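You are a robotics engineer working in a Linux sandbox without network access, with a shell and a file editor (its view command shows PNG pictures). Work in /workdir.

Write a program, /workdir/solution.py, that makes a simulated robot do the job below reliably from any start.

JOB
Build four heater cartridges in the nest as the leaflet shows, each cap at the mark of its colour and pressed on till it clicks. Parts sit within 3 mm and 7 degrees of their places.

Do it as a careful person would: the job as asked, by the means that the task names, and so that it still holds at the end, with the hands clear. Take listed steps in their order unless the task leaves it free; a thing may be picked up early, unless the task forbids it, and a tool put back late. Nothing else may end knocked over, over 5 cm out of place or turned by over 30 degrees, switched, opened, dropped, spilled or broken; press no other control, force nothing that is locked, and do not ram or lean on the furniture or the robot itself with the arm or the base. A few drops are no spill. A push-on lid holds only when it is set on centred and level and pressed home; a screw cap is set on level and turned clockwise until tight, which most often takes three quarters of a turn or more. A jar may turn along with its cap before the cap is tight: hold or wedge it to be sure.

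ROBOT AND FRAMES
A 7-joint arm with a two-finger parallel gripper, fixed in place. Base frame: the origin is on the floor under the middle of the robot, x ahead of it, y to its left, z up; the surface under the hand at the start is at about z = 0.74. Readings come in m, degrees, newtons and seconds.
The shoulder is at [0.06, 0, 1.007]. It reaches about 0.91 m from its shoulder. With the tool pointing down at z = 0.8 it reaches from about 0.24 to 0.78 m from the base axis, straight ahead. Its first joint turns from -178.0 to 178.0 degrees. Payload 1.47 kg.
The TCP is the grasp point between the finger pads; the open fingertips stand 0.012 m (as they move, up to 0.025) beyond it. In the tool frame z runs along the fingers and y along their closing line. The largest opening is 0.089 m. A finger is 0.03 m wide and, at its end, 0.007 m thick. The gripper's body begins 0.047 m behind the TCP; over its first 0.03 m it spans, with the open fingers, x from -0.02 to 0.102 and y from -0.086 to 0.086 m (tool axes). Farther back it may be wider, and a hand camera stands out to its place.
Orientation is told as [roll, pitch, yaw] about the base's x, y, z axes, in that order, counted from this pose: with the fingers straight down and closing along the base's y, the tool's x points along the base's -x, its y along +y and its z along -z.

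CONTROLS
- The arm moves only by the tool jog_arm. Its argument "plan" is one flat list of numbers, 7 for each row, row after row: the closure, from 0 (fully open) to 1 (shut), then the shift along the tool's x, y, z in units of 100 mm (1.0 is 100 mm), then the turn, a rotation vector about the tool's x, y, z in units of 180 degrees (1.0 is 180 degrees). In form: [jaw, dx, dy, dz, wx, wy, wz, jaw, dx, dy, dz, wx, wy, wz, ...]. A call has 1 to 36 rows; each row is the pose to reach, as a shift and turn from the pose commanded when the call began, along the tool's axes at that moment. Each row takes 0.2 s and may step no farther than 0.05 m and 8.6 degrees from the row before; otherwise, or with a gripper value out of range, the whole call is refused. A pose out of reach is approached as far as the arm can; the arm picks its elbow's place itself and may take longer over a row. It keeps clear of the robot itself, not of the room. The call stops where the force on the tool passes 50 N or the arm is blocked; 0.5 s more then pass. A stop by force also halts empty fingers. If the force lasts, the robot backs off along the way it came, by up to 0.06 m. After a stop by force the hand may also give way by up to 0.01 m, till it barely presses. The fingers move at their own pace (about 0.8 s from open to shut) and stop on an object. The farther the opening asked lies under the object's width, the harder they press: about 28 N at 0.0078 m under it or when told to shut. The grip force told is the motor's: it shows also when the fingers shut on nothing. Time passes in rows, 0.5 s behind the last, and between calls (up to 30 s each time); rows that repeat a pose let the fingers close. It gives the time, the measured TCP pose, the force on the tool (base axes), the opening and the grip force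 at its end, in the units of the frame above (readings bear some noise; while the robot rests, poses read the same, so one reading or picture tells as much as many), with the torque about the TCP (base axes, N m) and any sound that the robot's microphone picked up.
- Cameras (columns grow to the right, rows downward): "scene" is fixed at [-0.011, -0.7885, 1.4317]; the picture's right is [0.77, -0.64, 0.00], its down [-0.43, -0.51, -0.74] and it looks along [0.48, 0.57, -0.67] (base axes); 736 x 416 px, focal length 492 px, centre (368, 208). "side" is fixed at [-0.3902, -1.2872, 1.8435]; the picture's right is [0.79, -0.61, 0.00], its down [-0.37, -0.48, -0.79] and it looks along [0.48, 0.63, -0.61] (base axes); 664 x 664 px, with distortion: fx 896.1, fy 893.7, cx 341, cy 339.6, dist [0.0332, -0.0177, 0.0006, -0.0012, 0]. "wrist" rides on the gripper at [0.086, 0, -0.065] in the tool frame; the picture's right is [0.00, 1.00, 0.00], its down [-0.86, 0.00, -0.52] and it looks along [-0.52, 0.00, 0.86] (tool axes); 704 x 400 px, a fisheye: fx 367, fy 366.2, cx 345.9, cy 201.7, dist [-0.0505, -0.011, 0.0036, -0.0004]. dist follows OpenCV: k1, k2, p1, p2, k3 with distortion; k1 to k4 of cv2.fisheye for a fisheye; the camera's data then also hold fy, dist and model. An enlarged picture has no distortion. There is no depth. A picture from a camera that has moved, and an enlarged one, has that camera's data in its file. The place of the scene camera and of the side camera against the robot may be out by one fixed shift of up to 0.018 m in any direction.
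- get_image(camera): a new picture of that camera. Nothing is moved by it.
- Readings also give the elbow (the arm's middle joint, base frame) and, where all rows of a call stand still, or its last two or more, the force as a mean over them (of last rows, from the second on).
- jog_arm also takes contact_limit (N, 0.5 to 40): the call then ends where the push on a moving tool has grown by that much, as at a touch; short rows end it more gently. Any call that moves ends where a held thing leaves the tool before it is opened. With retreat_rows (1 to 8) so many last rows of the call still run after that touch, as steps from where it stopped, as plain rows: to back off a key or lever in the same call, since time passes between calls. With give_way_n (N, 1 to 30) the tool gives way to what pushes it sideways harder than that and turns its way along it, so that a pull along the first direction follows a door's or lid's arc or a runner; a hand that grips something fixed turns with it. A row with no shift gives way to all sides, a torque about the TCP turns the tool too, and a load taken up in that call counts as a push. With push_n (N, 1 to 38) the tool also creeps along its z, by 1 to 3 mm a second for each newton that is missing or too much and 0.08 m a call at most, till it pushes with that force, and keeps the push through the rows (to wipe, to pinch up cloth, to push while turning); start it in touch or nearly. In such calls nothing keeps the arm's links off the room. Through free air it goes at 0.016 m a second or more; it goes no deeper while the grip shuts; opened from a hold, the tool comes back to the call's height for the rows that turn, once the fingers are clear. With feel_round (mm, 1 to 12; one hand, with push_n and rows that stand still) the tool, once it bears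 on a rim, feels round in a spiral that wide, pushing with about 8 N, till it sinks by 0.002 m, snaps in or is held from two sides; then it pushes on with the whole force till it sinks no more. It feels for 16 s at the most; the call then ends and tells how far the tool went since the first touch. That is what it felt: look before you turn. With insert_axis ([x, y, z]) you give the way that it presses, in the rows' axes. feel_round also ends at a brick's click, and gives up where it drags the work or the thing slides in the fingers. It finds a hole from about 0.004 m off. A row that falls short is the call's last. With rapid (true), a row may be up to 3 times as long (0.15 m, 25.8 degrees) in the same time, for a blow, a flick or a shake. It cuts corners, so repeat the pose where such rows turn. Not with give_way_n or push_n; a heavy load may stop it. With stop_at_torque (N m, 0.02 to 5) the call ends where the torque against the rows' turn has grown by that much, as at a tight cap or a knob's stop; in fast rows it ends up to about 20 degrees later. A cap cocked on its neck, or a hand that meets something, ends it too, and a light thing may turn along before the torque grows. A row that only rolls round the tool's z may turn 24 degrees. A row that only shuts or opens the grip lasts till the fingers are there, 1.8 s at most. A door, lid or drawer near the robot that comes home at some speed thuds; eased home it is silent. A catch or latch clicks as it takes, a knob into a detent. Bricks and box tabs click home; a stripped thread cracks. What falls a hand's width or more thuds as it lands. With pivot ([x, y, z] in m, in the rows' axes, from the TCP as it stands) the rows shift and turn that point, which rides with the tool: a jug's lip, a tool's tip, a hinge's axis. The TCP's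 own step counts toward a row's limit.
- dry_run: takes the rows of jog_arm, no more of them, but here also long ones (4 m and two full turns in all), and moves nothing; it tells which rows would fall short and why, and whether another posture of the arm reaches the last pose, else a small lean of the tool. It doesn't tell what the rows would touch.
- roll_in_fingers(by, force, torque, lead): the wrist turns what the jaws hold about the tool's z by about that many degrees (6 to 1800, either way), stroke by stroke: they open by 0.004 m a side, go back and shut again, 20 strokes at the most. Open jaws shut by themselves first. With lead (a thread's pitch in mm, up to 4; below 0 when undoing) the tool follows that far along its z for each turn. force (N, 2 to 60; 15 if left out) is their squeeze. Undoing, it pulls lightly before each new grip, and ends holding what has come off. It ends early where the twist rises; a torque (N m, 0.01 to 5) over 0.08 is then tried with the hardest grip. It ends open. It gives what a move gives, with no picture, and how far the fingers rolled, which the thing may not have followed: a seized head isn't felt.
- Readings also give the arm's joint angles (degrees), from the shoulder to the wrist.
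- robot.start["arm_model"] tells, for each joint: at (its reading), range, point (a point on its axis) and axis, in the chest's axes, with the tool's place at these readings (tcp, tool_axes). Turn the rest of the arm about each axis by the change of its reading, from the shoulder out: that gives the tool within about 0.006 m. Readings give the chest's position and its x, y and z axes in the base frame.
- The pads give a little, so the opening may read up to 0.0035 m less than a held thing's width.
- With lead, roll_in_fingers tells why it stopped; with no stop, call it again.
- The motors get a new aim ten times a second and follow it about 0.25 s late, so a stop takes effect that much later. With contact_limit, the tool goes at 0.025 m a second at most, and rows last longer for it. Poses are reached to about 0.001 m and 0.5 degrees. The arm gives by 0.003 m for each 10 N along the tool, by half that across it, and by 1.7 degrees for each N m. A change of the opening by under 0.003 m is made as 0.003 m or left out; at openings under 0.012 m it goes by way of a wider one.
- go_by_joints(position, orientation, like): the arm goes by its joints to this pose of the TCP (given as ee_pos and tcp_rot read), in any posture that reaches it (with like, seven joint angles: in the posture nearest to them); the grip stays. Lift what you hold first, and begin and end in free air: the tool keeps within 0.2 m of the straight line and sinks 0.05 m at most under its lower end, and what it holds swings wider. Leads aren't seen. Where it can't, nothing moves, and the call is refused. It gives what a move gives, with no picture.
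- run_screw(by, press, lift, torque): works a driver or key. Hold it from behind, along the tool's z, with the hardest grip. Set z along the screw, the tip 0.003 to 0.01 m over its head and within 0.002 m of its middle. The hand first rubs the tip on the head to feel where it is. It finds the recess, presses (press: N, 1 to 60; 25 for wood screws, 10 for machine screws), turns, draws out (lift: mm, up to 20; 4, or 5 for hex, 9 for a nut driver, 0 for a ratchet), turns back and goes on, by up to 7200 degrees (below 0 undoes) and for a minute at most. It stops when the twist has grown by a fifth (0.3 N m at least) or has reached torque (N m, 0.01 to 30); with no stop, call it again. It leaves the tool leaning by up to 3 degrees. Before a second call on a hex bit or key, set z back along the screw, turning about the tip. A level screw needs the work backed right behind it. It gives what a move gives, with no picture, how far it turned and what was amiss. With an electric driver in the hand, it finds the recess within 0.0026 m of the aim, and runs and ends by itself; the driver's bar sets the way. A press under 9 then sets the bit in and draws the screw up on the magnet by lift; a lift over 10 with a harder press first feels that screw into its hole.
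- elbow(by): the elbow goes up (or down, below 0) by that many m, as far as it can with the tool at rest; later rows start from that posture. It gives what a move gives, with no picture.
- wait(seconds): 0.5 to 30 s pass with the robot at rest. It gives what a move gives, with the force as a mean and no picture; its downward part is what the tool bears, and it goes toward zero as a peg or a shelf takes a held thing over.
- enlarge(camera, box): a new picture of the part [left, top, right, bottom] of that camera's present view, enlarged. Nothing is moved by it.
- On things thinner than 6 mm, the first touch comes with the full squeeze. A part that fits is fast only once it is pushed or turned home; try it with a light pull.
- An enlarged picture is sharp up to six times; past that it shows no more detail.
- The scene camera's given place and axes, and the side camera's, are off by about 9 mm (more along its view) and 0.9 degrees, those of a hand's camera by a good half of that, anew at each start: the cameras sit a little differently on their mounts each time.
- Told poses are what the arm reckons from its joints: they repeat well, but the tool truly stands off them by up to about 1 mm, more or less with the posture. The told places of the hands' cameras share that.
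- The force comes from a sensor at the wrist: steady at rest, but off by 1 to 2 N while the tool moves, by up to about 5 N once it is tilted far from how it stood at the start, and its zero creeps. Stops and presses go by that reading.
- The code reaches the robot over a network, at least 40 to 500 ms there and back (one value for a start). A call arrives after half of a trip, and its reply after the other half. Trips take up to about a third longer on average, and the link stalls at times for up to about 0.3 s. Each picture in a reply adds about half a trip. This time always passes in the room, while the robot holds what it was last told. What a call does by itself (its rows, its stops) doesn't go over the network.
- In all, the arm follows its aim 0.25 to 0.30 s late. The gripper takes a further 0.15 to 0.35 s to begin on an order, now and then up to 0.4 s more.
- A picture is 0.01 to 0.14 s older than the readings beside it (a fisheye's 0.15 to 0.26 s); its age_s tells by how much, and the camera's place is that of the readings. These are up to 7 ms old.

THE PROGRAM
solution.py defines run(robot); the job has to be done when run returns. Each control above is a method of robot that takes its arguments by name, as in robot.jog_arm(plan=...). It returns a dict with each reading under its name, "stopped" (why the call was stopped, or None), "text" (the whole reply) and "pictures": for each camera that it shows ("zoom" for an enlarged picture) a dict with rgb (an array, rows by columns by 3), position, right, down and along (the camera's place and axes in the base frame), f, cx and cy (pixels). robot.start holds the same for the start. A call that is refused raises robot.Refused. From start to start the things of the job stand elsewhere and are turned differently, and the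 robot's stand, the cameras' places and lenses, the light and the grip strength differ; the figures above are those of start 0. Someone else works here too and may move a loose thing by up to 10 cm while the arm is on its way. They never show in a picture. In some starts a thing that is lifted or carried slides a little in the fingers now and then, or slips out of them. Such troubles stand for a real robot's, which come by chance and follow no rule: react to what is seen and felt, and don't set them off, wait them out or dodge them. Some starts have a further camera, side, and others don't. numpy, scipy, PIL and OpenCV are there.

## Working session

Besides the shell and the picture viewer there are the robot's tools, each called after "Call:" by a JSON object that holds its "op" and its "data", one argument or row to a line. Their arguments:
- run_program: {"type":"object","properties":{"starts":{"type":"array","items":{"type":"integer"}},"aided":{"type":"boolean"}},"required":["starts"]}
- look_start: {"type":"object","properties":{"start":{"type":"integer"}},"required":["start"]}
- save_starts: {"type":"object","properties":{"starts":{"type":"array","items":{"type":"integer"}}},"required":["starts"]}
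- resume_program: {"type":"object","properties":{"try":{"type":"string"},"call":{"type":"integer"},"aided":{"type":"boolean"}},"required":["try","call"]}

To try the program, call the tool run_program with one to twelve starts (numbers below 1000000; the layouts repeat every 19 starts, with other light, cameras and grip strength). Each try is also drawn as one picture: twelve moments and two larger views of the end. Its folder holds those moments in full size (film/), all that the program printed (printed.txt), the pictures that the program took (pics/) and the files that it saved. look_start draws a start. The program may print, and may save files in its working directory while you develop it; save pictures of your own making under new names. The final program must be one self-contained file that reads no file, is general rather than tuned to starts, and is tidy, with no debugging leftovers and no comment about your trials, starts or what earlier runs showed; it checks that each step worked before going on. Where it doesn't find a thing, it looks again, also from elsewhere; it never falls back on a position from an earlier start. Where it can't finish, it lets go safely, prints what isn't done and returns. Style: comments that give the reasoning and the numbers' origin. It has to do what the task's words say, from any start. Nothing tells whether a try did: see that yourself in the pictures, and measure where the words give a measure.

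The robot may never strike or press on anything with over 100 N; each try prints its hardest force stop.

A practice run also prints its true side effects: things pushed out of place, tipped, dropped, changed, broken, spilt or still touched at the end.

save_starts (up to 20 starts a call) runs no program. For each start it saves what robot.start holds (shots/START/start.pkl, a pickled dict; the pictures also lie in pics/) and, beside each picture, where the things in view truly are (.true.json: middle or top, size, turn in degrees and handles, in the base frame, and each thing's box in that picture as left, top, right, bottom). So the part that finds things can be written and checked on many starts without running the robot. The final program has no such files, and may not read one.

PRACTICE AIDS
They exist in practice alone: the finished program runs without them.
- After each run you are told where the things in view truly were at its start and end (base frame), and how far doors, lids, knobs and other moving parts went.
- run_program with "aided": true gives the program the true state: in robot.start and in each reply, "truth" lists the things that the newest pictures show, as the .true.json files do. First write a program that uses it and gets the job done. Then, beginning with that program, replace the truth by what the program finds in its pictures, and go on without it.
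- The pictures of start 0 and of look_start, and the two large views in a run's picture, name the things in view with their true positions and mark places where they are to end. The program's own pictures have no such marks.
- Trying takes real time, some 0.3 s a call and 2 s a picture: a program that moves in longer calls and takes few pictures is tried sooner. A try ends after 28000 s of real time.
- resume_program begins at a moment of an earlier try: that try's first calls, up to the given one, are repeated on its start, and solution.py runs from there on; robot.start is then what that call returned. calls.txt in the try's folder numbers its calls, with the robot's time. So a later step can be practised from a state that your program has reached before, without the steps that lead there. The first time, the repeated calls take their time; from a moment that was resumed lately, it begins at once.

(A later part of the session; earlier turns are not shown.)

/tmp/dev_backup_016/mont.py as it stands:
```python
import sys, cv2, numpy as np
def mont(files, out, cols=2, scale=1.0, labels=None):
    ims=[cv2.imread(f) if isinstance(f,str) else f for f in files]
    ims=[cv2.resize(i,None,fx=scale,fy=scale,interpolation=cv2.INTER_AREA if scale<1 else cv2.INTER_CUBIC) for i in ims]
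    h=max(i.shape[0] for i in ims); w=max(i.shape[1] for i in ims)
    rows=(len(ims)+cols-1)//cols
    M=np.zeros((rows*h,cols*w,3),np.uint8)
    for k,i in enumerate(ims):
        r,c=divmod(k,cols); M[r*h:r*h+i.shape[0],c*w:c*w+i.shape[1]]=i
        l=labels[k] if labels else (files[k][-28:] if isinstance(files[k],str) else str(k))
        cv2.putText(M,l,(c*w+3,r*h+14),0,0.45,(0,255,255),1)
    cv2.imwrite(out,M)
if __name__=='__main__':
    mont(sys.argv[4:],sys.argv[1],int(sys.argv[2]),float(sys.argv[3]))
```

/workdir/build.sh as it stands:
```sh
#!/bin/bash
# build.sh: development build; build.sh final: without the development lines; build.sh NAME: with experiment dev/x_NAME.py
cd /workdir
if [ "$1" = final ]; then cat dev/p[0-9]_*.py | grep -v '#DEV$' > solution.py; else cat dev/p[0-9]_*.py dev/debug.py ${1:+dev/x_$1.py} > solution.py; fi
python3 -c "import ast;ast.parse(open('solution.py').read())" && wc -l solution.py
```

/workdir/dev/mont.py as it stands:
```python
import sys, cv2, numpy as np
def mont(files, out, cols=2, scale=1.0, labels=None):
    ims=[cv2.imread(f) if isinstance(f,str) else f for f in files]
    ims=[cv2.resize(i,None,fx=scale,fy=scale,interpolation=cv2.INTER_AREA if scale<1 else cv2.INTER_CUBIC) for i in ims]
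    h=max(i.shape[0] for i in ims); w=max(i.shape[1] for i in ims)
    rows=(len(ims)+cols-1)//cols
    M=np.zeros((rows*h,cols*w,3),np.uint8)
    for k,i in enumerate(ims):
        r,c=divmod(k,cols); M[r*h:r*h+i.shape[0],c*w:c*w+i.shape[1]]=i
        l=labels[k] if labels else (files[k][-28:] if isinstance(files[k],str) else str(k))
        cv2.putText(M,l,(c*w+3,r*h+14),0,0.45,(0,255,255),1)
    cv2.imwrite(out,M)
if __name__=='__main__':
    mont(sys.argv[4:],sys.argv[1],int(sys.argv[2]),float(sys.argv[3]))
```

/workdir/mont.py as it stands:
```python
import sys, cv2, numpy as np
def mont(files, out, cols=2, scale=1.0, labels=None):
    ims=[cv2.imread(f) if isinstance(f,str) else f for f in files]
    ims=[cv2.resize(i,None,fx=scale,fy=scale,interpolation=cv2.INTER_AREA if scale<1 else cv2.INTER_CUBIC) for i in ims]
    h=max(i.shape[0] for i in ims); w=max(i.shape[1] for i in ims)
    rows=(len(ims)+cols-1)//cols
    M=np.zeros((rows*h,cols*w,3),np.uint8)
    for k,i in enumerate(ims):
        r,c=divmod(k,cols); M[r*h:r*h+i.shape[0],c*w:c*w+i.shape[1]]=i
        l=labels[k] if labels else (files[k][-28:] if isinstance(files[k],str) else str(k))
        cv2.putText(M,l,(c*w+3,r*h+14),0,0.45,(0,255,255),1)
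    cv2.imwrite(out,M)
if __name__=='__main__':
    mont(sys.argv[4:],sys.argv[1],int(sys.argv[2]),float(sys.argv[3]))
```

```bash
cd /workdir && sed -n 1,270p dev/p7_build.py
```

```text
# ---------------------------------------------------------------------------
# The work itself
# ---------------------------------------------------------------------------
class Eyes:
    """The wrist camera."""

    def __init__(self, robot, arm):
        self.robot, self.arm = robot, arm
        self.lens = robot.get_image(camera="wrist")["pictures"]["wrist"]
        self.mount_error = np.zeros(6)

    def view(self, picture):
        view = View(picture, self.mount_error, self.arm.gap)
        self.arm.agree_with(view)
        return view

    def wide(self):
        return self.view(self.robot.get_image(camera="wrist")["pictures"]["wrist"])

    def close_up(self, parts, margin):
        """An enlarged picture that takes in these parts and a margin round them."""
        right, down, along = (self.arm.R @ CAMERA_AXES).T
        now = View(dict(self.lens, position=self.arm.p + self.arm.R @ CAMERA_AT, right=right, down=down, along=along),
                   self.mount_error, self.arm.gap)
        points, radii = (np.concatenate(values) for values in
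                         zip(*(part.shape.spine(part.pose.p, part.pose.axis) for part in parts)))
        pixels = now.project(points + (radii + margin)[:, None] * np.array([right, -right, down, -down])[:, None])
        low, high = pixels.min((0, 1)), pixels.max((0, 1))
        size = np.array(self.lens["rgb"].shape[1::-1])
        half = np.clip((high - low).max(), 60, size[1] - 2) / 2
        middle = np.clip((low + high) / 2, half, size - half)
        box = [*(middle - half).tolist(), *(middle + half).tolist()]
        return self.view(self.robot.enlarge(camera="wrist", box=box)["pictures"]["zoom"])


class Builder:
    OVERVIEW = 0.30         # the TCP's height over the bench at which the hand clears the leaflet
    HOVER = 35 * MM         # from a grip back to where the part is looked at
    GOOD_FIT = 0.45         # in close-ups true parts fit by 0.55 to 0.98, wrong poses by under 0.4
    ATTEMPTS = 10

    def __init__(self, robot):
        self.arm = Arm(robot)
        self.eyes = Eyes(robot, self.arm)
        self.nest = self.survey = None
        self.stacks = {}        # the parts that are built in, for each colour
        self.loose = []         # the parts that were seen lying about
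        self.first_views = []   # of the bench before anything was touched
        self.held = self.hold = None

    # ----- getting about -----

    def built(self):
        return [part for stack in self.stacks.values() for part in stack]

    def known(self):
        return self.loose + self.built()

    def planner(self, without=None):
        return Planner(self.arm.model, self.survey, [part for part in self.known() if part is not without])

    def overview(self, target):
        """The tool's pose high over the bench with the camera looking at a point from above."""
        shoulder = self.arm.model.shoulder
        distance, direction = apart(target, shoulder), azimuth(target - shoulder)
        camera = np.clip(distance, 0.40, 0.66)
        # With a lean of 31 degrees the camera looks straight down, from 0.04 m beyond the TCP and
        # 0.4 m over the bench. 8 degrees less keep the point away from the fingers in the picture.
        lean = 23 + np.degrees(np.arctan2(distance - camera, 0.4))
        return (at_height(shoulder + (camera - 0.04) * heading(direction), BENCH + self.OVERVIEW),
                hand_facing(direction, lean))

    def expect_held(self):
        """Empty jaws stand at the opening asked with no force, or are shut on each other."""
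        for _ in range(2):
            if not self.held or (self.arm.grip_force > 1.5 and self.arm.gap > self.hold.width / 2):
                return
            self.arm.set_opening(self.arm.opening)
        lost, self.held = self.held, None
        raise Trouble(f"the {lost.shape.name} is not in the fingers")

    def feel(self, move, *pose, **options):
        """Runs a move and gives the reason if it was stopped. The robot's own alarm that a
        part has left the fingers can be false, so the grip decides that."""
        for _ in range(4):
            stopped = move(*pose, **options)
            self.expect_held()
            if "left the tool" not in (stopped or ""):
                break
        return stopped

    def go(self, move, *pose):
        stopped = self.feel(move, *pose)
        if stopped:
            raise Trouble(f"the arm was stopped on its way: {stopped}")

    def swing(self, p, R):
        self.go(self.arm.swing, p, R, self.arm.model.solve(p[None], R[None])[0][0])

    def travel(self, p, R, may_detour=True):
        """Up, across and down to a pose in free air."""
        arm, room = self.arm, Room(self.survey, self.known())
        points = np.vstack(hand_points(round(arm.gap, 3)))
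        if self.held:
            spine, radii = self.held.shape.spine(self.hold.p, self.hold.axis)
            points = np.vstack([points, *(spine + radii[:, None] * side for side in (X, -X, UP, -UP))])

        def raised(ps, Rs, lift):
            """The places moved up till the whole hand is that far over all but the boxes and the leaflet."""
            return np.c_[ps[:, :2], np.maximum(ps[:, 2], room.ceiling + lift - (Rs[:, 2] @ points.T).min(1))]

        def clear(ps, Rs):
            costs = room.crowding(ps[:, None] + points @ Rs.transpose(0, 2, 1), Room.BODY_MARGINS)
            return costs.max() <= max(costs[0], costs[-1])

        ends = np.array([arm.p, p]), np.array([arm.R, R])
        q = arm.model.solve(raised(*ends, 15 * MM)[1:], R[None])[0][0]
        turns = np.array([arm.R, *arm.joint_path(q)[1][1:-1], R])
        straight = raised(np.linspace(*raised(*ends, 15 * MM), len(turns)), turns, 15 * MM)
        swings = []
        for lift in (15 * MM, 40 * MM, 80 * MM, 120 * MM) if np.abs(q - arm.joints).max() > 0.3 else ():
            start, end = raised(*ends, lift)
            (q,), (strain,), _ = arm.model.solve(end[None], R[None])
            ps, Rs = arm.joint_path(q)
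            ps += np.linspace(start - arm.p, np.zeros(3), len(ps))
            # Where the wrist turns over, the hand strays farther from the even path.
            spare = 38 * MM if np.abs(q - arm.joints)[4:6].max() > 1 else 8 * MM
            if strain < np.inf and np.all(raised(ps, Rs, spare) == ps) and clear(ps, Rs):
                swings.append((start, end, q))
                break
        if swings:
            (start, end, q), = swings
            if start[2] > arm.p[2] + 2 * MM:
                self.go(arm.move, start)
            self.go(arm.swing, end, R, q)
        elif may_detour and not (clear(straight, turns) and apart(straight, arm.model.shoulder).min() > 0.24):
            between = unit_vector(at_height(arm.p + p - 2 * arm.model.shoulder, 0))
            self.travel(at_height(arm.model.shoulder + 0.4 * between, BENCH + 0.25), hand_facing(azimuth(between)), False)
            self.travel(p, R, False)
        else:
            corners = [0, -1] if np.abs(q - arm.joints).max() < 0.3 else slice(None)
            self.go(arm.follow, list(zip(straight[corners], turns[corners])) + [(p, R)])
        if np.linalg.norm(arm.p - p) > 1.5 * MM:
            self.go(arm.move, p, R)
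        if np.linalg.norm(arm.p - p) > 4 * MM or angle_between(arm.R[:, 2], R[:, 2]) > 3:
            raise Trouble("the arm did not get to where it was sent")

    # ----- finding things -----

    def find_the_nest(self):
        """Looks round for the nest, surveys the bench and calibrates the camera."""
        shoulder = self.arm.model.shoulder
        for distance, direction in itertools.product((0.36, 0.5, 0.65), (15, -15, -45, 45, 75)):
            self.swing(*self.overview(shoulder + distance * heading(direction)))
            self.nest = find_nest(self.eyes.wide())
            if self.nest:
                break
        else:
            raise Trouble("the nest is nowhere to be seen")
        self.stacks = {colour: [] for colour in self.nest.bores}
        # Turning and leaning the hand about the marks tells the camera's shift from its tilt.
        marks, views = np.mean(list(self.nest.marks.values()), axis=0), []
        for facing, lean, distance in ((0, 25, 0.27), (-60, 0, 0.21), (-120, 20, 0.25), (-50, -15, 0.27),
                                       (0, 0, 0.20), (50, 25, 0.21), (120, 0, 0.23), (65, -10, 0.28)):
            R = hand_facing(azimuth(self.nest.back) + facing, lean)
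            self.swing(marks - R @ (CAMERA_AT + distance * CAMERA_AXES[:, 2]), R)
            views.append(self.eyes.wide())
        self.go(self.arm.move, at_height(self.arm.p, BENCH + self.OVERVIEW))
        from_above = self.look_over_bench()
        self.eyes.mount_error, self.nest = calibrate(views + from_above, self.nest)
        self.take_stock(from_above)

    def look_over_bench(self, shift=0.0):
        """Wide pictures that show every place within reach at least twice."""
        self.arm.set_opening(FULL_OPENING)
        views = []
        for along, back in ((-0.14, 0.14), (-0.38, 0.08), (-0.36, -0.14), (-0.18, -0.19), (0, -0.21), (0.2, -0.19),
                            (0.44, -0.18), (0.32, -0.03), (0.52, 0.1), (0.3, 0.16), (0.1, 0.06)):
            pose = self.overview(self.nest.point(along + shift, back + shift / 2, 0))
            (self.travel if self.survey else self.swing)(*pose)
            views.append(self.eyes.wide())
        return views

    def missing(self, shape):
        return [colour for colour, stack in self.stacks.items() if len(stack) <= STEPS.index(shape)]

    def lacking(self, shape):
        """How many parts of this shape are not accounted for."""
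        return len(self.missing(shape)) - sum(part.shape is shape for part in self.loose)

    def take_stock(self, views):
        """Maps the bench and accounts for the parts still needed. What has moved is looked at closely."""
        before, untouched = self.loose, not self.first_views
        self.survey, self.loose = Survey(views, self.nest), []
        self.first_views = self.first_views or views
        doubtful = []
        for shape in (CAP, SHELL, WICK, CONTACT, UNIT):
            found = self.survey.ready_parts(shape, self.known() + doubtful) if self.lacking(shape) else []
            for part in found[:self.lacking(shape)]:
                same = [old for old in before if old.shape is shape and apart(old.pose.p, part.pose.p) < 5 * MM
                        and angle_between(old.pose.axis, part.pose.axis) < 15]
                if same or (untouched and part.upright):
                    self.loose += same[:1] or [part]
                else:
                    doubtful.append(part)
        for part in doubtful:
            self.inspect([part])
        for trials in self.hiding_places():
            if trials:
                self.inspect(trials)
        for view in views:
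            view.edge_maps.clear()

    def hiding_places(self):
        """While parts are lacking: for one likely place after the other, what might lie there."""
        def at(spot):
            return [Part(shape, Pose(spot + shape.to_middle * UP, UP)) for shape in STEPS if self.lacking(shape)]

        def unknown(spot):
            return not any(part.covers(spot) for part in self.known())

        if any(map(self.lacking, STEPS)) and self.survey.views is not self.first_views:
            yield from map(at, itertools.islice(filter(unknown, self.survey.newcomers(self.first_views)), 6))
            # Caught in the mouth of the bore that it was meant for.
            shape = next(filter(self.missing, STEPS))
            yield at(self.nest.bores[self.missing(shape)[-1]] + (shape.seat + 25) * MM * UP - shape.to_middle * UP)
        for shape in STEPS:
            for part in self.survey.suspects(shape, self.known())[:6] if self.lacking(shape) else []:
                yield [part] if self.lacking(shape) and unknown(part.middle) else []

    def inspect(self, trials):
        """Looks closely, from two sides, at a place where one of these parts may be, and books what is there."""
        middle, views = trials[0].middle, []
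        sideways = np.cross(UP, unit_vector(at_height(middle - self.arm.model.shoulder, 0)))
        for side in (0.09, -0.09):
            self.travel(*self.overview(middle + side * sideways))
            views.append(self.eyes.close_up(trials, 35 * MM))
            views[-1].in_the_way = [part for colour, bore in self.nest.bores.items() if apart(bore, middle) < 30 * MM
                                    for part in self.in_nest(colour)]
        part = max((self.measured(trial, views) for trial in trials), key=lambda part: part.pose.fit)
        trace("inspect", part.shape, views, part.pose) #DEV
        # What is built or booked already has round edges too, so over it the fit has to be better.
        under = [other for other in self.known() if other.covers(part.middle)]
        if part.pose.fit < (0.6 if under else self.GOOD_FIT) or any(
                other.shape is part.shape and np.linalg.norm(other.middle - part.middle) < 10 * MM for other in under):
            return False
        self.loose.insert(0, part)
        return True

    def measured(self, trial, views):
        """The part that fits these close views best, starting from a guess at it."""
        shape = trial.shape
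        starts = search(shape, views, [trial.pose], (X, Y, UP), 6 * MM, 1.5 * MM)
        pose = best_fit(shape, views, starts, reach=2 * MM)
        pose.fit = self.agreement(shape, views, pose)
        # A shell's outline is the same end for end, so a known direction is kept.
        if pose.fit < (0.5 if shape in (SHELL, UNIT) else 0.75):
            other = any_pose(shape, views, trial.middle)
            other.fit = self.agreement(shape, views, other)
            pose = max(pose, other, key=lambda pose: pose.fit)
        # A wick is the same both ways up, and a shell that stands shows which end is open.
        if shape in (SHELL, WICK) and pose.axis[2] < (-0.7 if shape is SHELL else 0):
            pose = pose.end_for_end(shape)
        if shape is SHELL and pose.axis[2] > 0.7 and not looks_open(views[0], pose):
            pose = pose.end_for_end(shape)
        return Part(shape, self.survey.settled(shape, pose), cap_colour(views[0], pose) if shape is CAP else "")

    @staticmethod
```

```bash
cd /workdir && sed -n 270,530p dev/p7_build.py; cat dev/debug.py; cat dev/x_drops.py
```

```text
    @staticmethod
    def agreement(shape, views, pose):
        """The worst fit in any view, each allowed the millimetre by which the arm may stand off."""
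        return min(refine(shape, [view], pose, view.axes.T[:2], reach=1.2 * MM).fit for view in views)

    def choose(self, shape, colour):
        """A part for this bore, with the plan for it. If none is in sight, looks anew from other places."""
        problem = f"no {colour + ' ' if shape is CAP else ''}{shape.name} is to be seen"
        for shift in (None, 0.06, -0.06, 0):
            if shift is not None:
                self.take_stock(self.look_over_bench(shift))
            for part in self.loose:
                if part.shape is shape and part.colour in ("", colour):
                    try:
                        return part, *self.planner(without=part).plan(part, self.nest.bores[colour])
                    except Trouble as trouble:
                        problem = str(trouble)
        raise GiveUp(problem)

    # ----- handling -----

    def pick(self, part, reach):
        """Looks at the part from just above, takes it and lifts it free."""
        arm, shape, hold = self.arm, part.shape, reach.hold
        arm.set_opening(hold.opening)
        self.travel(reach.p + self.HOVER * way_out(reach.R), reach.R)
        self.loose.remove(part)
        view = self.eyes.close_up([part], 10 * MM)
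        starts = search(shape, [view], [part.pose], (X, Y), 8 * MM)
        # Two views gave a lying part's height and slope better than this one can.
        pose = best_fit(shape, [view], starts, (X, Y, UP) if part.upright else (X, Y), tipping=False)
        trace("pick", shape, [view], pose) #DEV
        if pose.fit < self.GOOD_FIT or (shape is CAP and cap_colour(view, pose) != part.colour):
            raise Trouble(f"the {shape.name} is no longer where it was seen")
        if shape is SHELL and part.upright and not looks_open(view, pose):
            raise Trouble("the shell stands upside down")
        p, R = hold.tool_pose_near(pose, reach.R)
        self.go(arm.move, p + 0.6 * self.HOVER * way_out(R), R)
        if arm.move(p, R, contact_limit=5) and np.linalg.norm(arm.p - p) > 2 * MM:
            raise Trouble(f"the fingers met something {np.linalg.norm(arm.p - p) / MM:.0f} mm short of the {shape.name}")
        arm.set_opening(max(hold.width - shape.squeeze * MM, 0))
        print(f"    grip {arm.gap / MM:.1f} {arm.grip_force} f {arm.force}") #DEV
        self.held, self.hold = part, hold
        self.expect_held()
        self.go(arm.move, p + self.HOVER * way_out(R), R)

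    def let_go(self):
        self.held = None
        self.arm.set_opening(self.hold.width + 10 * MM)
        self.go(self.arm.move, self.arm.p + self.HOVER * way_out(self.arm.R))

    def pose_in_hand(self):
        return Pose(self.arm.p + self.arm.R @ self.hold.p, self.arm.R @ self.hold.axis)

    def lay_down(self, reach):
        """Lets the held part go where the reach has it, and sees how it has come to lie."""
        self.travel(reach.p + 25 * MM * UP, reach.R)
        self.feel(self.arm.move, reach.p - 1.5 * MM * UP, reach.R, contact_limit=3)
        part = replace(self.held, pose=self.pose_in_hand())
        self.let_go()
        if not self.inspect([part]):
            raise Trouble(f"the {part.shape.name} did not stay where it was laid")

    def clear_hand(self):
        """After trouble: puts down what is still held, and backs the fingers out of where they are."""
        for _ in range(2):
            try:
                if self.held:
                    planner = self.planner()
                    laying = planner.laying(self.hold, planner.lies(self.held.shape))
                    if laying.cost < np.inf:
                        self.lay_down(laying)
            except Trouble as trouble:
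                print(f"while putting a part down: {trouble}")
        if self.held:
            self.arm.move(at_height(self.arm.p, self.nest.bench), contact_limit=3)
            self.held = None
            self.arm.set_opening(self.arm.gap + 10 * MM)
        self.arm.move(self.arm.p + self.HOVER * way_out(self.arm.R))

    def in_nest(self, colour):
        """The nest's body round a bore and what is built into it."""
        return [Part(BLOCK, Pose(self.nest.bores[colour], UP))] + self.stacks[colour]

    def held_shape(self):
        shape = self.held.shape
        return replace(shape, squash=self.arm.gap / self.hold.width) if shape is WICK else shape

    def see_held(self, colour):
        """Measures the hold anew; gives the picture, and whether the part has moved in the fingers.
        Between flat pads it can only slide and swivel."""
        shape, told = self.held_shape(), self.pose_in_hand()
        mouth = Pose(self.nest.bores[colour] + SHELL.seat * MM * UP * bool(self.stacks[colour]), UP)
        view = self.eyes.close_up([Part(shape, told), Part(BORE, mouth)], 8 * MM)
        view.in_the_way = self.in_nest(colour)
        R, told = view.tool_R, self.pose_in_hand()
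        starts = search(shape, [view], [told], (R[:, 0], R[:, 2]), 4 * MM, keep=2)
        pose = best_fit(shape, [view], starts, tipping=False)
        swivelled = refine(shape, [view], pose, (X, Y, UP), [np.cross(told.axis, R[:, 1])])
        if swivelled.fit < 0.6:
            guesses = [Pose(told.p, turn(R[:, 1], angle) @ told.axis) for angle in range(-48, 49, 4)]
            for start in search(shape, [view], guesses, (R[:, 0], R[:, 2]), 18 * MM, 1.2 * MM, keep=5):
                other = refine(shape, [view], start, (X, Y, UP), [np.cross(start.axis, R[:, 1])])
                swivelled = max(swivelled, other, key=lambda pose: pose.fit)
        if swivelled.fit > pose.fit + 0.02:
            pose = swivelled
        trace("held", shape, [view], pose) #DEV
        if pose.fit < self.GOOD_FIT:
            raise Trouble(f"the {shape.name} is not to be made out in the fingers")
        # The distance from the camera is told by the part's size alone, and that is good to a percent
        # or two. While the part shows where it should, the known hold is the better guess for it.
        sight = unit_vector(told.p - view.eye)
        if np.linalg.norm(np.cross(pose.p - told.p, sight)) < 1.2 * MM:
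            pose.p = pose.p - 0.7 * ((pose.p - told.p) @ sight) * sight
        self.hold = replace(self.hold, p=(pose.p - view.tool_p) @ R, axis=pose.axis @ R)
        return view, np.linalg.norm(pose.p - told.p) > 3 * MM or angle_between(pose.axis, told.axis) > 4

    def see_target(self, colour, view):
        """The point that the held part's axis must go through. Seen in the same picture as the
        part, the arm's own error of up to a millimetre drops out."""
        shape, stack = self.held.shape, self.stacks[colour]
        guide = stack[0 if shape in (WICK, UNIT) else -1] if stack else Part(BORE, Pose(self.nest.bores[colour], UP))
        view.in_the_way = [part for part in self.in_nest(colour) if part is not guide]
        view.in_the_way.append(Part(shape, self.pose_in_hand()))
        pose = refine(guide.shape, [view], guide.pose, (X, Y), reach=1 * MM)
        trace("target", guide.shape, [view], pose) #DEV
        if pose.fit < self.GOOD_FIT or apart(pose.p, guide.pose.p) > 2.5 * MM:
            pose = guide.pose
        return pose.p + (WIRE_END * pose.axis if shape is CONTACT else 0)

    def insert(self, colour):
        """Brings the held part over its bore, lines it up by sight and lowers it by feel."""
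        arm, shape, bore, stack = self.arm, self.held.shape, self.nest.bores[colour], self.stacks[colour]
        top = bore[2] + (0, SHELL.seat * MM, SHELL.seat * MM, WIRE_TOP, WIRE_TOP)[len(stack)]
        over = Pose(at_height(bore, top + 12 * MM + shape.below), UP)
        nudges = [(0, 0), (0, 0), (1, 0), (-1, 0), (0, 1), (0, -1), (2, 0), (-2, 0)]
        planned = None
        for _ in range(14):
            if planned is None or abs(self.hold.tilt - planned.hold.tilt) > 6:
                planned, = self.planner().insertions(shape, [self.hold], bore)
                if planned.cost == np.inf or not -40 < self.hold.tilt < 100:
                    raise Trouble(f"the {shape.name} has swivelled too far in the fingers")
            self.travel(*self.hold.tool_pose_near(over, planned.R))
            view, moved = self.see_held(colour)
            if moved:
                continue
            if not nudges:
                break
            facing = unit_vector(at_height(np.cross(arm.R[:, 1], UP), 0))
            target = self.see_target(colour, view) + 0.7 * MM * np.array(nudges.pop(0)) @ [facing, arm.R[:, 1]]
            p, R = self.hold.tool_pose_near(Pose(at_height(target, over.p[2] - 6 * MM), UP), arm.R)
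            self.go(arm.move, p, R)
            lowest = release_height(shape, self.hold, bore)
            on_seat = lowest < bore[2] + (shape.seat + 1) * MM
            bottom = p - (over.p[2] - 6 * MM - lowest + 2 * MM * on_seat) * UP
            self.feel(arm.move, bottom, R, contact_limit=shape.push)
            short = self.pose_in_hand().p[2] - lowest
            print(f"    lowered: short {short / MM:.1f} aim-bore {((target - bore)[:2] / MM).round(1)} err {((arm.p - bottom)[:2] / MM).round(1)} f {arm.force} {arm.sounds}") #DEV
            # A part that caught on an edge may have slid in the fingers instead of stopping the hand.
            if short < (CAP_PROUD if shape is CAP else 3 * MM) and not self.see_held(colour)[1]:
                self.let_go()
                return
            self.go(arm.move, p, R)
        raise Trouble(f"the {shape.name} does not go in")

    def see_seated(self, shape, colour):
        """Looks into the bore; gives the part's pose if it is there, seated or standing proud."""
        seat = seated_pose(shape, self.nest.bores[colour])
        R = hand_facing(azimuth(self.nest.back))
        self.travel(at_height(seat.p - 0.03 * self.nest.back, self.nest.bench + 0.15), R)
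        view = self.eyes.close_up([Part(shape, seat)], 12 * MM)
        view.in_the_way = self.in_nest(colour)
        # Higher up, the rim of the shell can pass for a part, so the fit has to be better there.
        for heights, least_fit in (((0, 2), 0.58), (range(4, 40, 4), 0.68)):
            guesses = [Pose(seat.p + height * MM * UP, UP) for height in heights]
            starts = search(shape, [view], guesses, (X, Y, UP), 2.1 * MM, 0.7 * MM)
            pose = best_fit(shape, [view], starts, tipping=False, reach=0.7 * MM)
            trace("seated", shape, [view], pose, f"off {((pose.p - seat.p) / MM).round(1)}") #DEV
            if pose.fit > least_fit and apart(pose.p, seat.p) < 2.5 * MM:
                return best_fit(shape, [view], [pose], tipping=shape is UNIT, reach=0.5 * MM)
        return None

    def press_cap(self, cap):
        """Presses on both sides of the brass contact with the fingertips, harder and harder, till it clicks."""
        arm, R = self.arm, hand_facing(azimuth(self.nest.back))
        arm.set_opening(19 * MM)
        touch = cap.p + fingertip(19 * MM) * UP
        self.travel(touch + 10 * MM * UP, R)
        unloaded = arm.force
        arm.move(touch - 6 * MM * UP, R, contact_limit=3)
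        start, pressed = arm.p, np.zeros(3)
        for _ in range(16):
            force = arm.force - unloaded
            print(f"    press {force.round(1)} {((arm.p - start) / MM).round(1)} {arm.sounds}") #DEV
            if arm.sounds or force[2] > 44:
                break
            # The arm gives about 0.4 mm for each N, and strays sideways as it does; that is taken back.
            step = at_height(start - arm.p + 0.1 * MM * force, -np.clip(0.3 * (48 - force[2]), 0.8, 2.5) * MM)
            pressed += step
            if arm.move(arm.p + step):
                break
        arm.move(arm.p - pressed)
        arm.move(start + 15 * MM * UP, R)
        return bool(arm.sounds)

    def finish_part(self, shape, colour):
        """Checks that the part is in its place, a cap pressed on, and books it; tells whether it is there."""
        pose = self.see_seated(shape, colour)
        if pose and shape is CAP and not self.arm.sounds:
            if not self.press_cap(pose):
                raise GiveUp(f"the {colour} cap did not click")
            pose = self.see_seated(shape, colour)
        seat = seated_pose(shape, self.nest.bores[colour])
        if not pose or pose.p[2] > seat.p[2] + 3 * MM:
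            return False
        self.stacks[colour].append(Part(shape, Pose(seat.p, pose.axis)))
        return True

    def fit_part(self, shape, colour):
        """One part from where it lies into its place, or to where it can be taken better."""
        part, pick, laying = self.choose(shape, colour)
        print(f"{shape.name} {colour}: at {part.pose.p.round(4)} {part.pose.axis.round(2)} fit {part.pose.fit:.2f} tilt {pick.hold.tilt:.0f} {(pick.hold.p / MM).round()} cost {pick.cost:.1f} {'lay %.1f' % laying.cost if laying else ''}") #DEV
        self.pick(part, pick)
        if laying:
            self.lay_down(laying)
            return
        self.arm.sounds.clear()
        self.insert(colour)
        if not self.finish_part(shape, colour):
            raise Trouble(f"the {shape.name} is not in its place")

    def build(self):
        self.find_the_nest()
        for shape in STEPS:
            # From the right: a unit goes in with the hand on its side, over the shells still empty.
            for colour in reversed(self.nest.bores):
                for attempt in range(self.ATTEMPTS):
                    try:
                        self.fit_part(shape, colour)
                    except Trouble as trouble:
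                        print(f"{colour} {shape.name}: {trouble}; looking again")
                        self.clear_hand()
                        self.arm.sounds.clear()
                        # A part that slipped out over its bore may well have fallen into it.
                        if not self.finish_part(shape, colour):
                            self.take_stock(self.look_over_bench())
                    if colour not in self.missing(shape):
                        break
                else:
                    raise GiveUp(f"the {colour} {shape.name} is not in after {self.ATTEMPTS} attempts")


def run(robot):
    builder = Builder(robot)
    try:
        builder.build()
        print("All four cartridges are built.")
    except (Trouble, GiveUp) as trouble:
        print(f"Not done: {trouble}")
    builder.arm.move(at_height(builder.arm.p, BENCH + 0.25))


# ---- development only ----
import pickle, time, os, traceback
np.set_printoptions(suppress=True, linewidth=200, legacy='1.25')
_RD = []; _SH = []; _N = [0]; _T = [0]
def trace(tag, shape, views, pose, extra=''):
    _N[0] += 1
    v = views[0]
    hand = f" hand {((pose.p - v.tool_p) @ v.tool_R / MM).round(1)}" if tag == 'held' else ''
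    print(f"  #{_N[0]} t{_T[0]:.0f} {tag} {shape.name} fit {pose.fit:.2f} p {pose.p.round(4)} off-vertical {angle_between(pose.axis, UP):.1f}{hand} {extra}")
    _SH.append(('fit', dict(n=_N[0], tag=tag, shape=shape.name, p=pose.p, axis=pose.axis, fit=pose.fit, views=[w.index for w in views], squash=shape.squash, way=[(q.shape.name, q.pose.p, q.pose.axis) for q in v.in_the_way]), None))
_view = Eyes.view
def _view2(self, picture):
    v = _view(self, picture); v.index = len(_SH)
    kind = 'zoom' if picture.get('model') != 'fisheye' else _KIND[0]
    _SH.append((kind, dict(picture, rgb=cv2.imencode('.png', picture['rgb'])[1], err=self.mount_error), self.arm.gap)); return v
Eyes.view = _view2
_KIND = ['find']
_fn = find_nest
def find_nest(view):
    n = _fn(view)
    if n: _KIND[0] = 'cal'
    return n
_lob = Builder.look_over_bench
def _lob2(self, *a):
    _KIND[0] = 'survey'; return _lob(self, *a)
Builder.look_over_bench = _lob2
_ts = Builder.take_stock
def _ts2(self, *a):
    t = time.time(); _ts(self, *a)
    print('stock', ' '.join(sh.name + ':' + ','.join(f'{p.pose.fit:.2f}' for p in self.loose if p.shape is sh) for sh in STEPS), f'{time.time() - t:.0f}s nest {self.nest.middle.round(4)} err {(self.eyes.mount_error * 1e3).round(1)}')
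Builder.take_stock = _ts2
_read = Arm.read
def _read2(self, reply):
    _T[0] = reply['t']; _RD.append([reply['t'], *reply['ee_pos'], *reply['tcp_rot'], *reply['joint angles'], *reply['force'], reply['finger_gap'], reply['grasp_force']])
    if reply.get('heard'): print('    heard', reply['heard'], reply['t'])
    if reply['stopped'] and 'as much as was asked' not in reply['stopped']: print('    STOP', reply['t'], reply['stopped'][:200])
    return _read(self, reply)
Arm.read = _read2
_TRUTH = {}
class _Spy:
    def __init__(s, r): s._r = r
    def __getattr__(s, n):
        f = getattr(s._r, n)
        if n in ('get_image', 'enlarge'):
            def h(**k):
                r = f(**k)
                if r.get('truth'): _SH.append(('truth', r['truth'], None))
                return r
            return h
        if n != 'go_by_joints': return f
        def g(**k):
            try: return f(**k)
            except s._r.Refused as e:
                print('    go_by_joints no:', str(e)[:200], np.round(k['position'], 3), np.round(k['orientation']), np.round(k['like'])); raise
        return g
_run = run
def run(robot):
    import io, contextlib, sys
    log = open('log.txt', 'w', buffering=1); t = time.time(); err = None
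    try:
        with contextlib.redirect_stdout(log): _run(_Spy(robot))
    except Exception:
        err = traceback.format_exc(); log.write(err)
    finally:
        log.close(); np.savetxt('reads.txt', np.array(_RD), fmt='%.4g'); pickle.dump(_SH, open('shots.pkl', 'wb'))
    L = [l.rstrip()[:110] for l in open('log.txt') if 'looking again' in l or 'Not done' in l or 'All four' in l or 'refused' in l]
    import resource
    print(len(L), '\n'.join(L[-2:]), f'[{time.time() - t:.0f}s cpu {time.process_time():.0f}s {resource.getrusage(0).ru_maxrss >> 10} MB]')
    if err: print(err[-700:])

# experiment: let parts fall on their way to the nest
_rng = np.random.default_rng()
def _drop(self, colour, share):
    arm = self.arm; shape = self.held.shape; bore = self.nest.bores[colour]
    z = Room(self.survey, self.known()).ceiling + 0.02 + shape.below + _rng.uniform(0, 0.03) + (arm.p[2] - self.pose_in_hand().p[2])
    a = at_height(arm.p, z); b = at_height(bore, z)
    if share > 0.1: arm.move(a)
    else: a = arm.p; b = a + 0.03 * UP
    end = a + share * (b - a)
    poses = arm.line(end, arm.R, (arm.p, arm.R)); step = (end - a) / len(poses) * (share < 0.9)
    rows = arm.rows(poses); arm.opening = self.hold.width + 4 * MM
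    rows = np.array(rows + arm.rows([(end + step * min(i, 2), arm.R) for i in (1, 2, 3)])).reshape(-1, 7)
    rows[-5:, 0] = rows[-1, 0]
    arm.read(arm.robot.jog_arm(plan=rows.ravel().tolist()))
    print('DROPPED', shape.name, round(share, 2), arm.p.round(3))
    arm.set_opening(max(self.hold.width - shape.squeeze * MM, 0))
_insert = Builder.insert
_DONE = set()
def _insert2(self, colour):
    key = (self.held.shape.name, colour)
    if key not in _DONE and _rng.uniform() < 0.35:
        _DONE.add(key)
        _drop(self, colour, min(_rng.uniform(0.1, 1.1), 1)); self.expect_held()
    return _insert(self, colour)
Builder.insert = _insert2
```

```bash
cd /workdir && ./build.sh final && cat sumlog.sh && grep -n "DROPPED\|looking again\|Not done\|stock\|inspect\|red" runs/019_start12/log.txt | tail -45 | cut -c1-210
```

```text
1672 solution.py
#!/bin/bash
# brief of run logs: troubles with the lines before them
for d in "$@"; do for f in /workdir/runs/$d*/log.txt; do echo "== $(basename $(dirname $f))"; grep -n -B${B:-2} -E "looking again|Not done|STOP|thud|while putting|Traceback" $f | grep -v "^--" | cut -c1-${W:-165}; done; done
327:  #211 t2155 inspect contact fit 0.28 p [0.5511 0.1974 0.7885] off-vertical 9.3 
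328:  #212 t2164 inspect contact fit 0.77 p [0.5318 0.2388 0.8015] off-vertical 175.5 
329:  #213 t2173 inspect contact fit 0.00 p [0.5824 0.1722 0.7517] off-vertical 2.2 
330:  #214 t2181 inspect contact fit 0.21 p [0.5514 0.2438 0.7598] off-vertical 30.1 
331:  #215 t2188 inspect contact fit 0.12 p [0.5416 0.2634 0.7596] off-vertical 41.4 
332:  #216 t2195 inspect contact fit 0.22 p [0.427  0.339  0.7293] off-vertical 103.6 
333:  #217 t2202 inspect contact fit 0.58 p [0.4535 0.3239 0.7974] off-vertical 171.5 
334:  #218 t2224 inspect contact fit 0.18 p [ 0.7994 -0.1272  0.7454] off-vertical 111.0 
335:  #219 t2232 inspect contact fit 0.28 p [0.717  0.3448 0.8016] off-vertical 74.9 
336:stock shell: wick: unit: contact: cap:0.86,0.88,0.91,0.59 106s nest [0.512  0.2577 0.7698] err [ 0.2 -1.2  1.5 10.4  2.6  3.3]
337:  #220 t2274 inspect contact fit 0.09 p [0.1989 0.2599 0.7942] off-vertical 104.4 
338:  #221 t2282 inspect contact fit 0.57 p [0.5678 0.191  0.7999] off-vertical 154.7 
339:  #222 t2290 inspect contact fit 0.05 p [0.2129 0.2041 0.7448] off-vertical 119.8 
340:  #223 t2298 inspect contact fit 0.08 p [0.2707 0.1611 0.7256] off-vertical 109.1 
341:  #224 t2306 inspect contact fit 0.53 p [0.574  0.1927 0.8018] off-vertical 165.1 
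342:  #225 t2314 inspect contact fit 0.22 p [0.6031 0.1612 0.7381] off-vertical 171.2 
343:  #226 t2320 inspect contact fit 0.75 p [0.4444 0.321  0.7968] off-vertical 166.7 
344:stock shell: wick: unit: contact:0.75 cap:0.88,0.86,0.91,0.59 67s nest [0.512  0.2577 0.7698] err [ 0.2 -1.2  1.5 10.4  2.6  3.3]
345:contact red: at [0.4444 0.321  0.7968] [-0.2   0.11 -0.97] fit 0.75 tilt 120 [ 9.  0. 25.] cost 1.9 lay 9.2
347:red contact: the contact is no longer where it was seen; looking again
350:  #230 t2379 inspect contact fit 0.63 p [0.5535 0.1959 0.7722] off-vertical 148.7 
351:stock shell: wick: unit: contact:0.63 cap:0.88,0.86,0.91,0.59 21s nest [0.512  0.2577 0.7698] err [ 0.2 -1.2  1.5 10.4  2.6  3.3]
352:contact red: at [0.5535 0.1959 0.7722] [ 0.31 -0.42 -0.85] fit 0.63 tilt -80 [-18.  -2.  20.] cost 7.1 lay 7.5
353:red contact: the arm did not get to where it was sent; looking again
356:  #233 t2441 inspect contact fit 0.28 p [0.5515 0.1987 0.7897] off-vertical 9.4 
357:  #234 t2451 inspect contact fit 0.76 p [0.5317 0.2382 0.8014] off-vertical 175.5 
358:  #235 t2458 inspect contact fit 0.18 p [0.5845 0.1701 0.7633] off-vertical 4.1 
359:  #236 t2466 inspect contact fit 0.05 p [0.5618 0.2094 0.7131] off-vertical 159.6 
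360:  #237 t2472 inspect contact fit 0.00 p [0.5753 0.2139 0.7597] off-vertical 14.9 
361:  #238 t2480 inspect contact fit 0.00 p [0.4934 0.2961 0.7597] off-vertical 14.9 
362:  #239 t2485 inspect contact fit 0.76 p [0.4552 0.3255 0.7961] off-vertical 159.9 
363:stock shell: wick: unit: contact:0.76 cap:0.86,0.88,0.91,0.59 65s nest [0.512  0.2577 0.7698] err [ 0.2 -1.2  1.5 10.4  2.6  3.3]
364:contact red: at [0.4552 0.3255 0.7961] [ 0.22  0.26 -0.94] fit 0.76 tilt 120 [ 5.  0. 25.] cost 2.7 lay 8.0
366:red contact: the contact is no longer where it was seen; looking again
369:  #243 t2542 inspect contact fit 0.68 p [0.5527 0.1962 0.7719] off-vertical 151.0 
370:stock shell: wick: unit: contact:0.68 cap:0.86,0.88,0.59,0.91 21s nest [0.512  0.2577 0.7698] err [ 0.2 -1.2  1.5 10.4  2.6  3.3]
371:contact red: at [0.5527 0.1962 0.7719] [ 0.26 -0.41 -0.87] fit 0.68 tilt 100 [19.  0. 22.] cost 3.7 lay 9.6
373:red contact: the contact is no longer where it was seen; looking again
376:  #247 t2602 inspect contact fit 0.62 p [0.553  0.1962 0.7723] off-vertical 147.0 
377:stock shell: wick: unit: contact:0.62 cap:0.86,0.88,0.91,0.59 21s nest [0.512  0.2577 0.7698] err [ 0.2 -1.2  1.5 10.4  2.6  3.3]
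378:contact red: at [0.553  0.1962 0.7723] [ 0.35 -0.42 -0.84] fit 0.62 tilt 100 [19.  0. 23.] cost 4.1 lay 9.4
380:red contact: the contact is no longer where it was seen; looking again
383:  #251 t2658 inspect contact fit 0.70 p [0.5525 0.1962 0.772 ] off-vertical 149.8 
384:stock shell: wick: unit: contact:0.70 cap:0.88,0.59,0.86,0.91 19s nest [0.512  0.2577 0.7698] err [ 0.2 -1.2  1.5 10.4  2.6  3.3]
385:Not done: the red contact is not in after 10 attempts
```

```bash
cd /workdir && tail -32 runs/019_start13/log.txt | cut -c1-200; echo ------; tail -25 runs/019_start14/log.txt | cut -c1-200; cat dev/lab.py
```

```text
  #197 t2038 seated contact fit 0.28 p [ 0.4933 -0.0874  0.8197] off-vertical 0.0 off [-0.4  5.2 -2.9]
  #198 t2038 seated contact fit 0.32 p [ 0.4956 -0.0891  0.8259] off-vertical 0.0 off [1.9 3.5 3.3]
  #199 t2072 inspect contact fit 0.52 p [ 0.3996 -0.3535  0.744 ] off-vertical 166.6 
  #200 t2085 inspect cap fit 0.45 p [ 0.4942 -0.2148  0.7934] off-vertical 50.6 
  #201 t2094 inspect cap fit 0.42 p [ 0.4922 -0.1559  0.7906] off-vertical 16.1 
  #202 t2101 inspect cap fit 0.34 p [ 0.4885 -0.0898  0.7706] off-vertical 144.6 
  #203 t2108 inspect cap fit 0.11 p [ 0.4976 -0.0748  0.7983] off-vertical 45.7 
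  #204 t2115 inspect cap fit 0.79 p [ 0.3842 -0.3761  0.7608] off-vertical 0.4 
stock shell: wick: unit: contact:0.52 cap:0.79,0.78,0.74,0.68 65s nest [ 0.4936 -0.1796  0.7697] err [-2.4  1.2  7.1  6.8 -7.6 -0.1]
  #205 t2157 inspect cap fit 0.80 p [ 0.3841 -0.3761  0.7607] off-vertical 0.1 
  #206 t2166 inspect contact fit 0.77 p [ 0.4945 -0.2065  0.802 ] off-vertical 174.8 
  #207 t2173 inspect contact fit 0.85 p [ 0.4944 -0.2077  0.801 ] off-vertical 176.8 
  #208 t2178 inspect contact fit 0.58 p [ 0.3999 -0.3527  0.7436] off-vertical 170.0 
stock shell: wick: unit: contact:0.58 cap:0.80,0.78,0.68,0.74 44s nest [ 0.4936 -0.1796  0.7697] err [-2.4  1.2  7.1  6.8 -7.6 -0.1]
  #209 t2220 inspect contact fit 0.68 p [ 0.3984 -0.3514  0.7384] off-vertical 176.7 
  #210 t2231 inspect cap fit 0.33 p [ 0.4938 -0.2082  0.7704] off-vertical 172.7 
  #211 t2238 inspect cap fit 0.51 p [ 0.4956 -0.2094  0.7573] off-vertical 173.4 
  #212 t2245 inspect cap fit 0.42 p [ 0.4924 -0.0945  0.768 ] off-vertical 161.0 
  #213 t2250 inspect cap fit 0.00 p [ 0.4913 -0.075   0.7459] off-vertical 13.6 
  #214 t2257 inspect cap fit 0.08 p [0.2748 0.0702 0.7826] off-vertical 105.0 
  #215 t2263 inspect cap fit 0.33 p [ 0.4998 -0.0962  0.7767] off-vertical 121.6 
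  #216 t2286 inspect cap fit 0.14 p [ 0.4474 -0.4948  0.7572] off-vertical 82.4 
  #217 t2293 inspect cap fit 0.13 p [ 0.2746 -0.5566  0.7582] off-vertical 74.2 
  #218 t2304 inspect cap fit 0.61 p [ 0.7091 -0.0704  0.8017] off-vertical 92.6 
stock shell: wick: unit: contact:0.68 cap:0.61,0.78,0.74,0.68 121s nest [ 0.4936 -0.1796  0.7697] err [-2.4  1.2  7.1  6.8 -7.6 -0.1]
  #219 t2346 inspect cap fit 0.79 p [ 0.3844 -0.3761  0.7608] off-vertical 0.3 
  #220 t2355 inspect contact fit 0.79 p [ 0.495  -0.2091  0.8018] off-vertical 170.8 
  #221 t2363 inspect contact fit 0.76 p [ 0.4943 -0.1513  0.802 ] off-vertical 171.2 
  #222 t2370 inspect contact fit 0.69 p [ 0.4928 -0.1487  0.8027] off-vertical 174.0 
  #223 t2375 inspect contact fit 0.62 p [ 0.3988 -0.3507  0.7428] off-vertical 176.9 
stock shell: wick: unit: contact:0.62 cap:0.79,0.78,0.74,0.68 53s nest [ 0.4936 -0.1796  0.7697] err [-2.4  1.2  7.1  6.8 -7.6 -0.1]
Not done: there is no room or reach to take the contact
------
    lowered: short 0.2 aim-bore [-0.2 -0.5] err [0.3 0.2] f [ 2.1 -0.4 -1.4] []
  #88 t825 held unit fit 0.82 p [0.4599 0.3075 0.8321] off-vertical 0.3 hand [ 8.8 -0.2 17.8] 
  #89 t834 seated unit fit 0.90 p [0.459  0.3076 0.8067] off-vertical 0.0 off [-0.8 -0.5  0.3]
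unit yellow: at [0.3632 0.1578 0.7493] [-0.01 -0.97  0.22] fit 0.56 tilt 60 [ 8.  0. 21.] cost 2.1 
  #90 t840 pick unit fit 0.54 p [0.3646 0.1618 0.7493] off-vertical 77.1 
    grip 24.8 27.2 f [ 1.55 -0.19 -0.32]
    go_by_joints no: it found no way there; nothing moved [0.399 0.341 0.973] [  -0.   60. -160.] [ 73.   3.  -0. 146.  74. -46. -35.]
  #91 t857 held unit fit 0.84 p [0.4177 0.3481 0.8818] off-vertical 0.1 hand [11.2 -0.2 16.3] 
  #92 t857 target shell fit 0.84 p [0.4185 0.3484 0.8078] off-vertical 0.0 
    lowered: short -0.7 aim-bore [-0.2 -0.6] err [-0.1  0. ] f [ 2.1 -0.5 -1.5] []
  #93 t861 held unit fit 0.85 p [0.4174 0.3483 0.8353] off-vertical 0.4 hand [11.1 -0.2 16.4] 
  #94 t870 seated unit fit 0.91 p [0.4191 0.3488 0.807 ] off-vertical 0.0 off [ 0.4 -0.2  0.5]
unit red: at [0.7847 0.1688 0.7528] [0.97 0.08 0.21] fit 0.50 tilt 90 [ 0.  0. 18.] cost 1.3 
  #95 t876 pick unit fit 0.82 p [0.7848 0.1685 0.7528] off-vertical 77.9 
    grip 24.5 27.1 f [ 1.38 -0.42 -0.21]
DROPPED unit 0.77 [0.393 0.383 0.95 ]
red unit: the unit is not in the fingers; looking again
  #96 t895 seated unit fit 0.54 p [0.3813 0.3935 0.8143] off-vertical 0.0 off [3.7 3.5 7.8]
  #97 t895 seated unit fit 0.55 p [0.3808 0.3934 0.814 ] off-vertical 0.0 off [3.2 3.4 7.6]
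  #98 t938 inspect unit fit 0.46 p [0.5608 0.3673 0.7471] off-vertical 77.3 
stock shell: wick: unit:0.46 contact:0.63,0.65,0.63,0.62 cap:0.76,0.80,0.72,0.74 31s nest [0.4392 0.3286 0.7698] err [ 8.  -0.3 -1.6 -0.3 -4.1 -0.7]
stock shell: wick: unit:0.46 contact:0.63,0.63,0.65,0.62 cap:0.76,0.80,0.74,0.72 12s nest [0.4392 0.3286 0.7698] err [ 8.  -0.3 -1.6 -0.3 -4.1 -0.7]
stock shell: wick: unit:0.46 contact:0.62,0.63,0.63,0.65 cap:0.76,0.80,0.72,0.74 13s nest [0.4392 0.3286 0.7698] err [ 8.  -0.3 -1.6 -0.3 -4.1 -0.7]
stock shell: wick: unit:0.46 contact:0.62,0.63,0.63,0.65 cap:0.80,0.76,0.74,0.72 14s nest [0.4392 0.3286 0.7698] err [ 8.  -0.3 -1.6 -0.3 -4.1 -0.7]
Not done: there is no room or reach to take the unit
import pickle,json,glob,time,sys,os
sys.path.insert(0,'/workdir/dev')
for n in sorted(glob.glob('/workdir/dev/p[0-9]_*.py')): exec(compile(open(n).read(),n,'exec'))
from mont import mont
np.set_printoptions(suppress=True,linewidth=170,precision=4,legacy='1.25')
SH={s.name:s for s in STEPS+(BORE,BLOCK)}
def truth(st): return json.load(open(f'/workdir/shots/{st%19}/pics/000_side.true.json'))['things']
def rundir(run): return glob.glob(f'/workdir/runs/{int(run):03d}_*')[0] if str(run).isdigit() else f'/workdir/runs/{run}'
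class Run:
    def __init__(s,run):
        s.dir=rundir(run); s.S=pickle.load(open(s.dir+'/shots.pkl','rb')); s.fits={d['n']:d for k,d,g in s.S if k=='fit'}; s.cache={}
        s.err=[d['err'] for k,d,g in s.S if k not in('fit','truth','mark') and 'err' in d][-1]
    def view(s,i):
        if i not in s.cache:
            k,d,g=s.S[i]; d=dict(d)
            if d['rgb'].ndim<3: d['rgb']=cv2.imdecode(d['rgb'],1)
            s.cache[i]=View(d,s.err,g)
        return s.cache[i]
    def views(s,kind): return [s.view(i) for i,(k,d,g) in enumerate(s.S) if k==kind]
    def fit(s,n):
        f=s.fits[n]; vs=[s.view(i) for i in f['views']]
        for v in vs: v.in_the_way=[Part(SH[a],Pose(b,c)) for a,b,c in f.get('way',[])]
        return replace(SH[f['shape']],squash=f['squash']) if f.get('squash',1)!=1 else SH[f['shape']],vs,Pose(f['p'],f['axis'],f['fit'])
    def show(s,ns,out='/tmp/a.png',cols=3,scale=0.6,edges=False):
        ims=[];labels=[]
        for n in ns:
            sh,vs,pose=s.fit(n)
            for v in vs: ims.append(draw(sh,v,pose,edges=edges)); labels.append(f"#{n} {s.fits[n]['tag']} {pose.fit:.2f}")
        if os.path.exists(out): os.remove(out)
        mont(ims,out,cols,scale,labels)
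def load(run):
    S=pickle.load(open(rundir(run)+'/shots.pkl','rb')); V=[(t,View(dict(p,rgb=p['rgb'] if p['rgb'].ndim==3 else cv2.imdecode(p['rgb'],1)),np.zeros(6),g)) for t,p,g in S if t in('find','cal','survey')][:30]
    nest=find_nest([v for t,v in V if t=='find'][-1]); err,nest=calibrate([v for t,v in V if t in('cal','survey')][:19],nest)
    for t,v in V: v.correct(err)
    return V,nest
def draw(shape,v,pose,im=None,col=(0,0,255),edges=True):
    if im is None:
        im=v.rgb[...,::-1].copy()
        if edges:
            v.edges(1); e=np.linalg.norm(v.edge_maps['thin'],axis=2); im=np.maximum(im,(e*200).astype(np.uint8)[...,None]*np.array([1,1,0],np.uint8))
    o=Outline(shape,v,pose.p,pose.axis,1e-3); uv=v.project(pose.p+o.local@o.frames(pose.p[None],pose.axis[None])[0])
    for u in uv: cv2.circle(im,(int(u[0]*16),int(u[1]*16)),22 if o.scale>2500 else 8,col,-1,cv2.LINE_AA,4)
    return im
def start_of(st): return pickle.load(open(f'/workdir/shots/{st}/start.pkl','rb'))
def mapimg(S,parts=(),pts=None,scale=1.3):
    im=np.median([np.where(v.shows(S.grid)[...,None],v.sample(S.grid),np.nan) for v in S.views],0) if 0 else np.nanmedian([np.where(v.shows(S.grid)[...,None],v.sample(S.grid),np.nan) for v in S.views],0)
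    im=np.nan_to_num(im).astype(np.uint8)[...,::-1].copy(); h=S.heights-S.nest.bench
    for lv,c in ((.002,(255,255,0)),(.02,(0,255,0)),(.05,(0,0,255)),(.15,(255,0,255))):
        cv2.drawContours(im,cv2.findContours((h>lv).astype(np.uint8),cv2.RETR_LIST,cv2.CHAIN_APPROX_NONE)[0],-1,c,1)
    for p in parts:
        r,c=S.cells(p.shape.spine(p.pose.p,p.pose.axis)[0]); im[r,c]=(0,0,255)
    if pts is not None: r,c=S.cells(pts); im[r,c]=(0,255,255)
    return cv2.resize(im[::-1],None,fx=scale,fy=scale)
def cached(name):
    pics,err,n=pickle.load(open(glob.glob(f'/workdir/cache/{name}*')[0],'rb')); return [View(p,err,g) for p,g in pics],Nest(*n)
NAMES=[os.path.basename(f)[:-4] for f in sorted(glob.glob('/workdir/cache/*.pkl'))]
```

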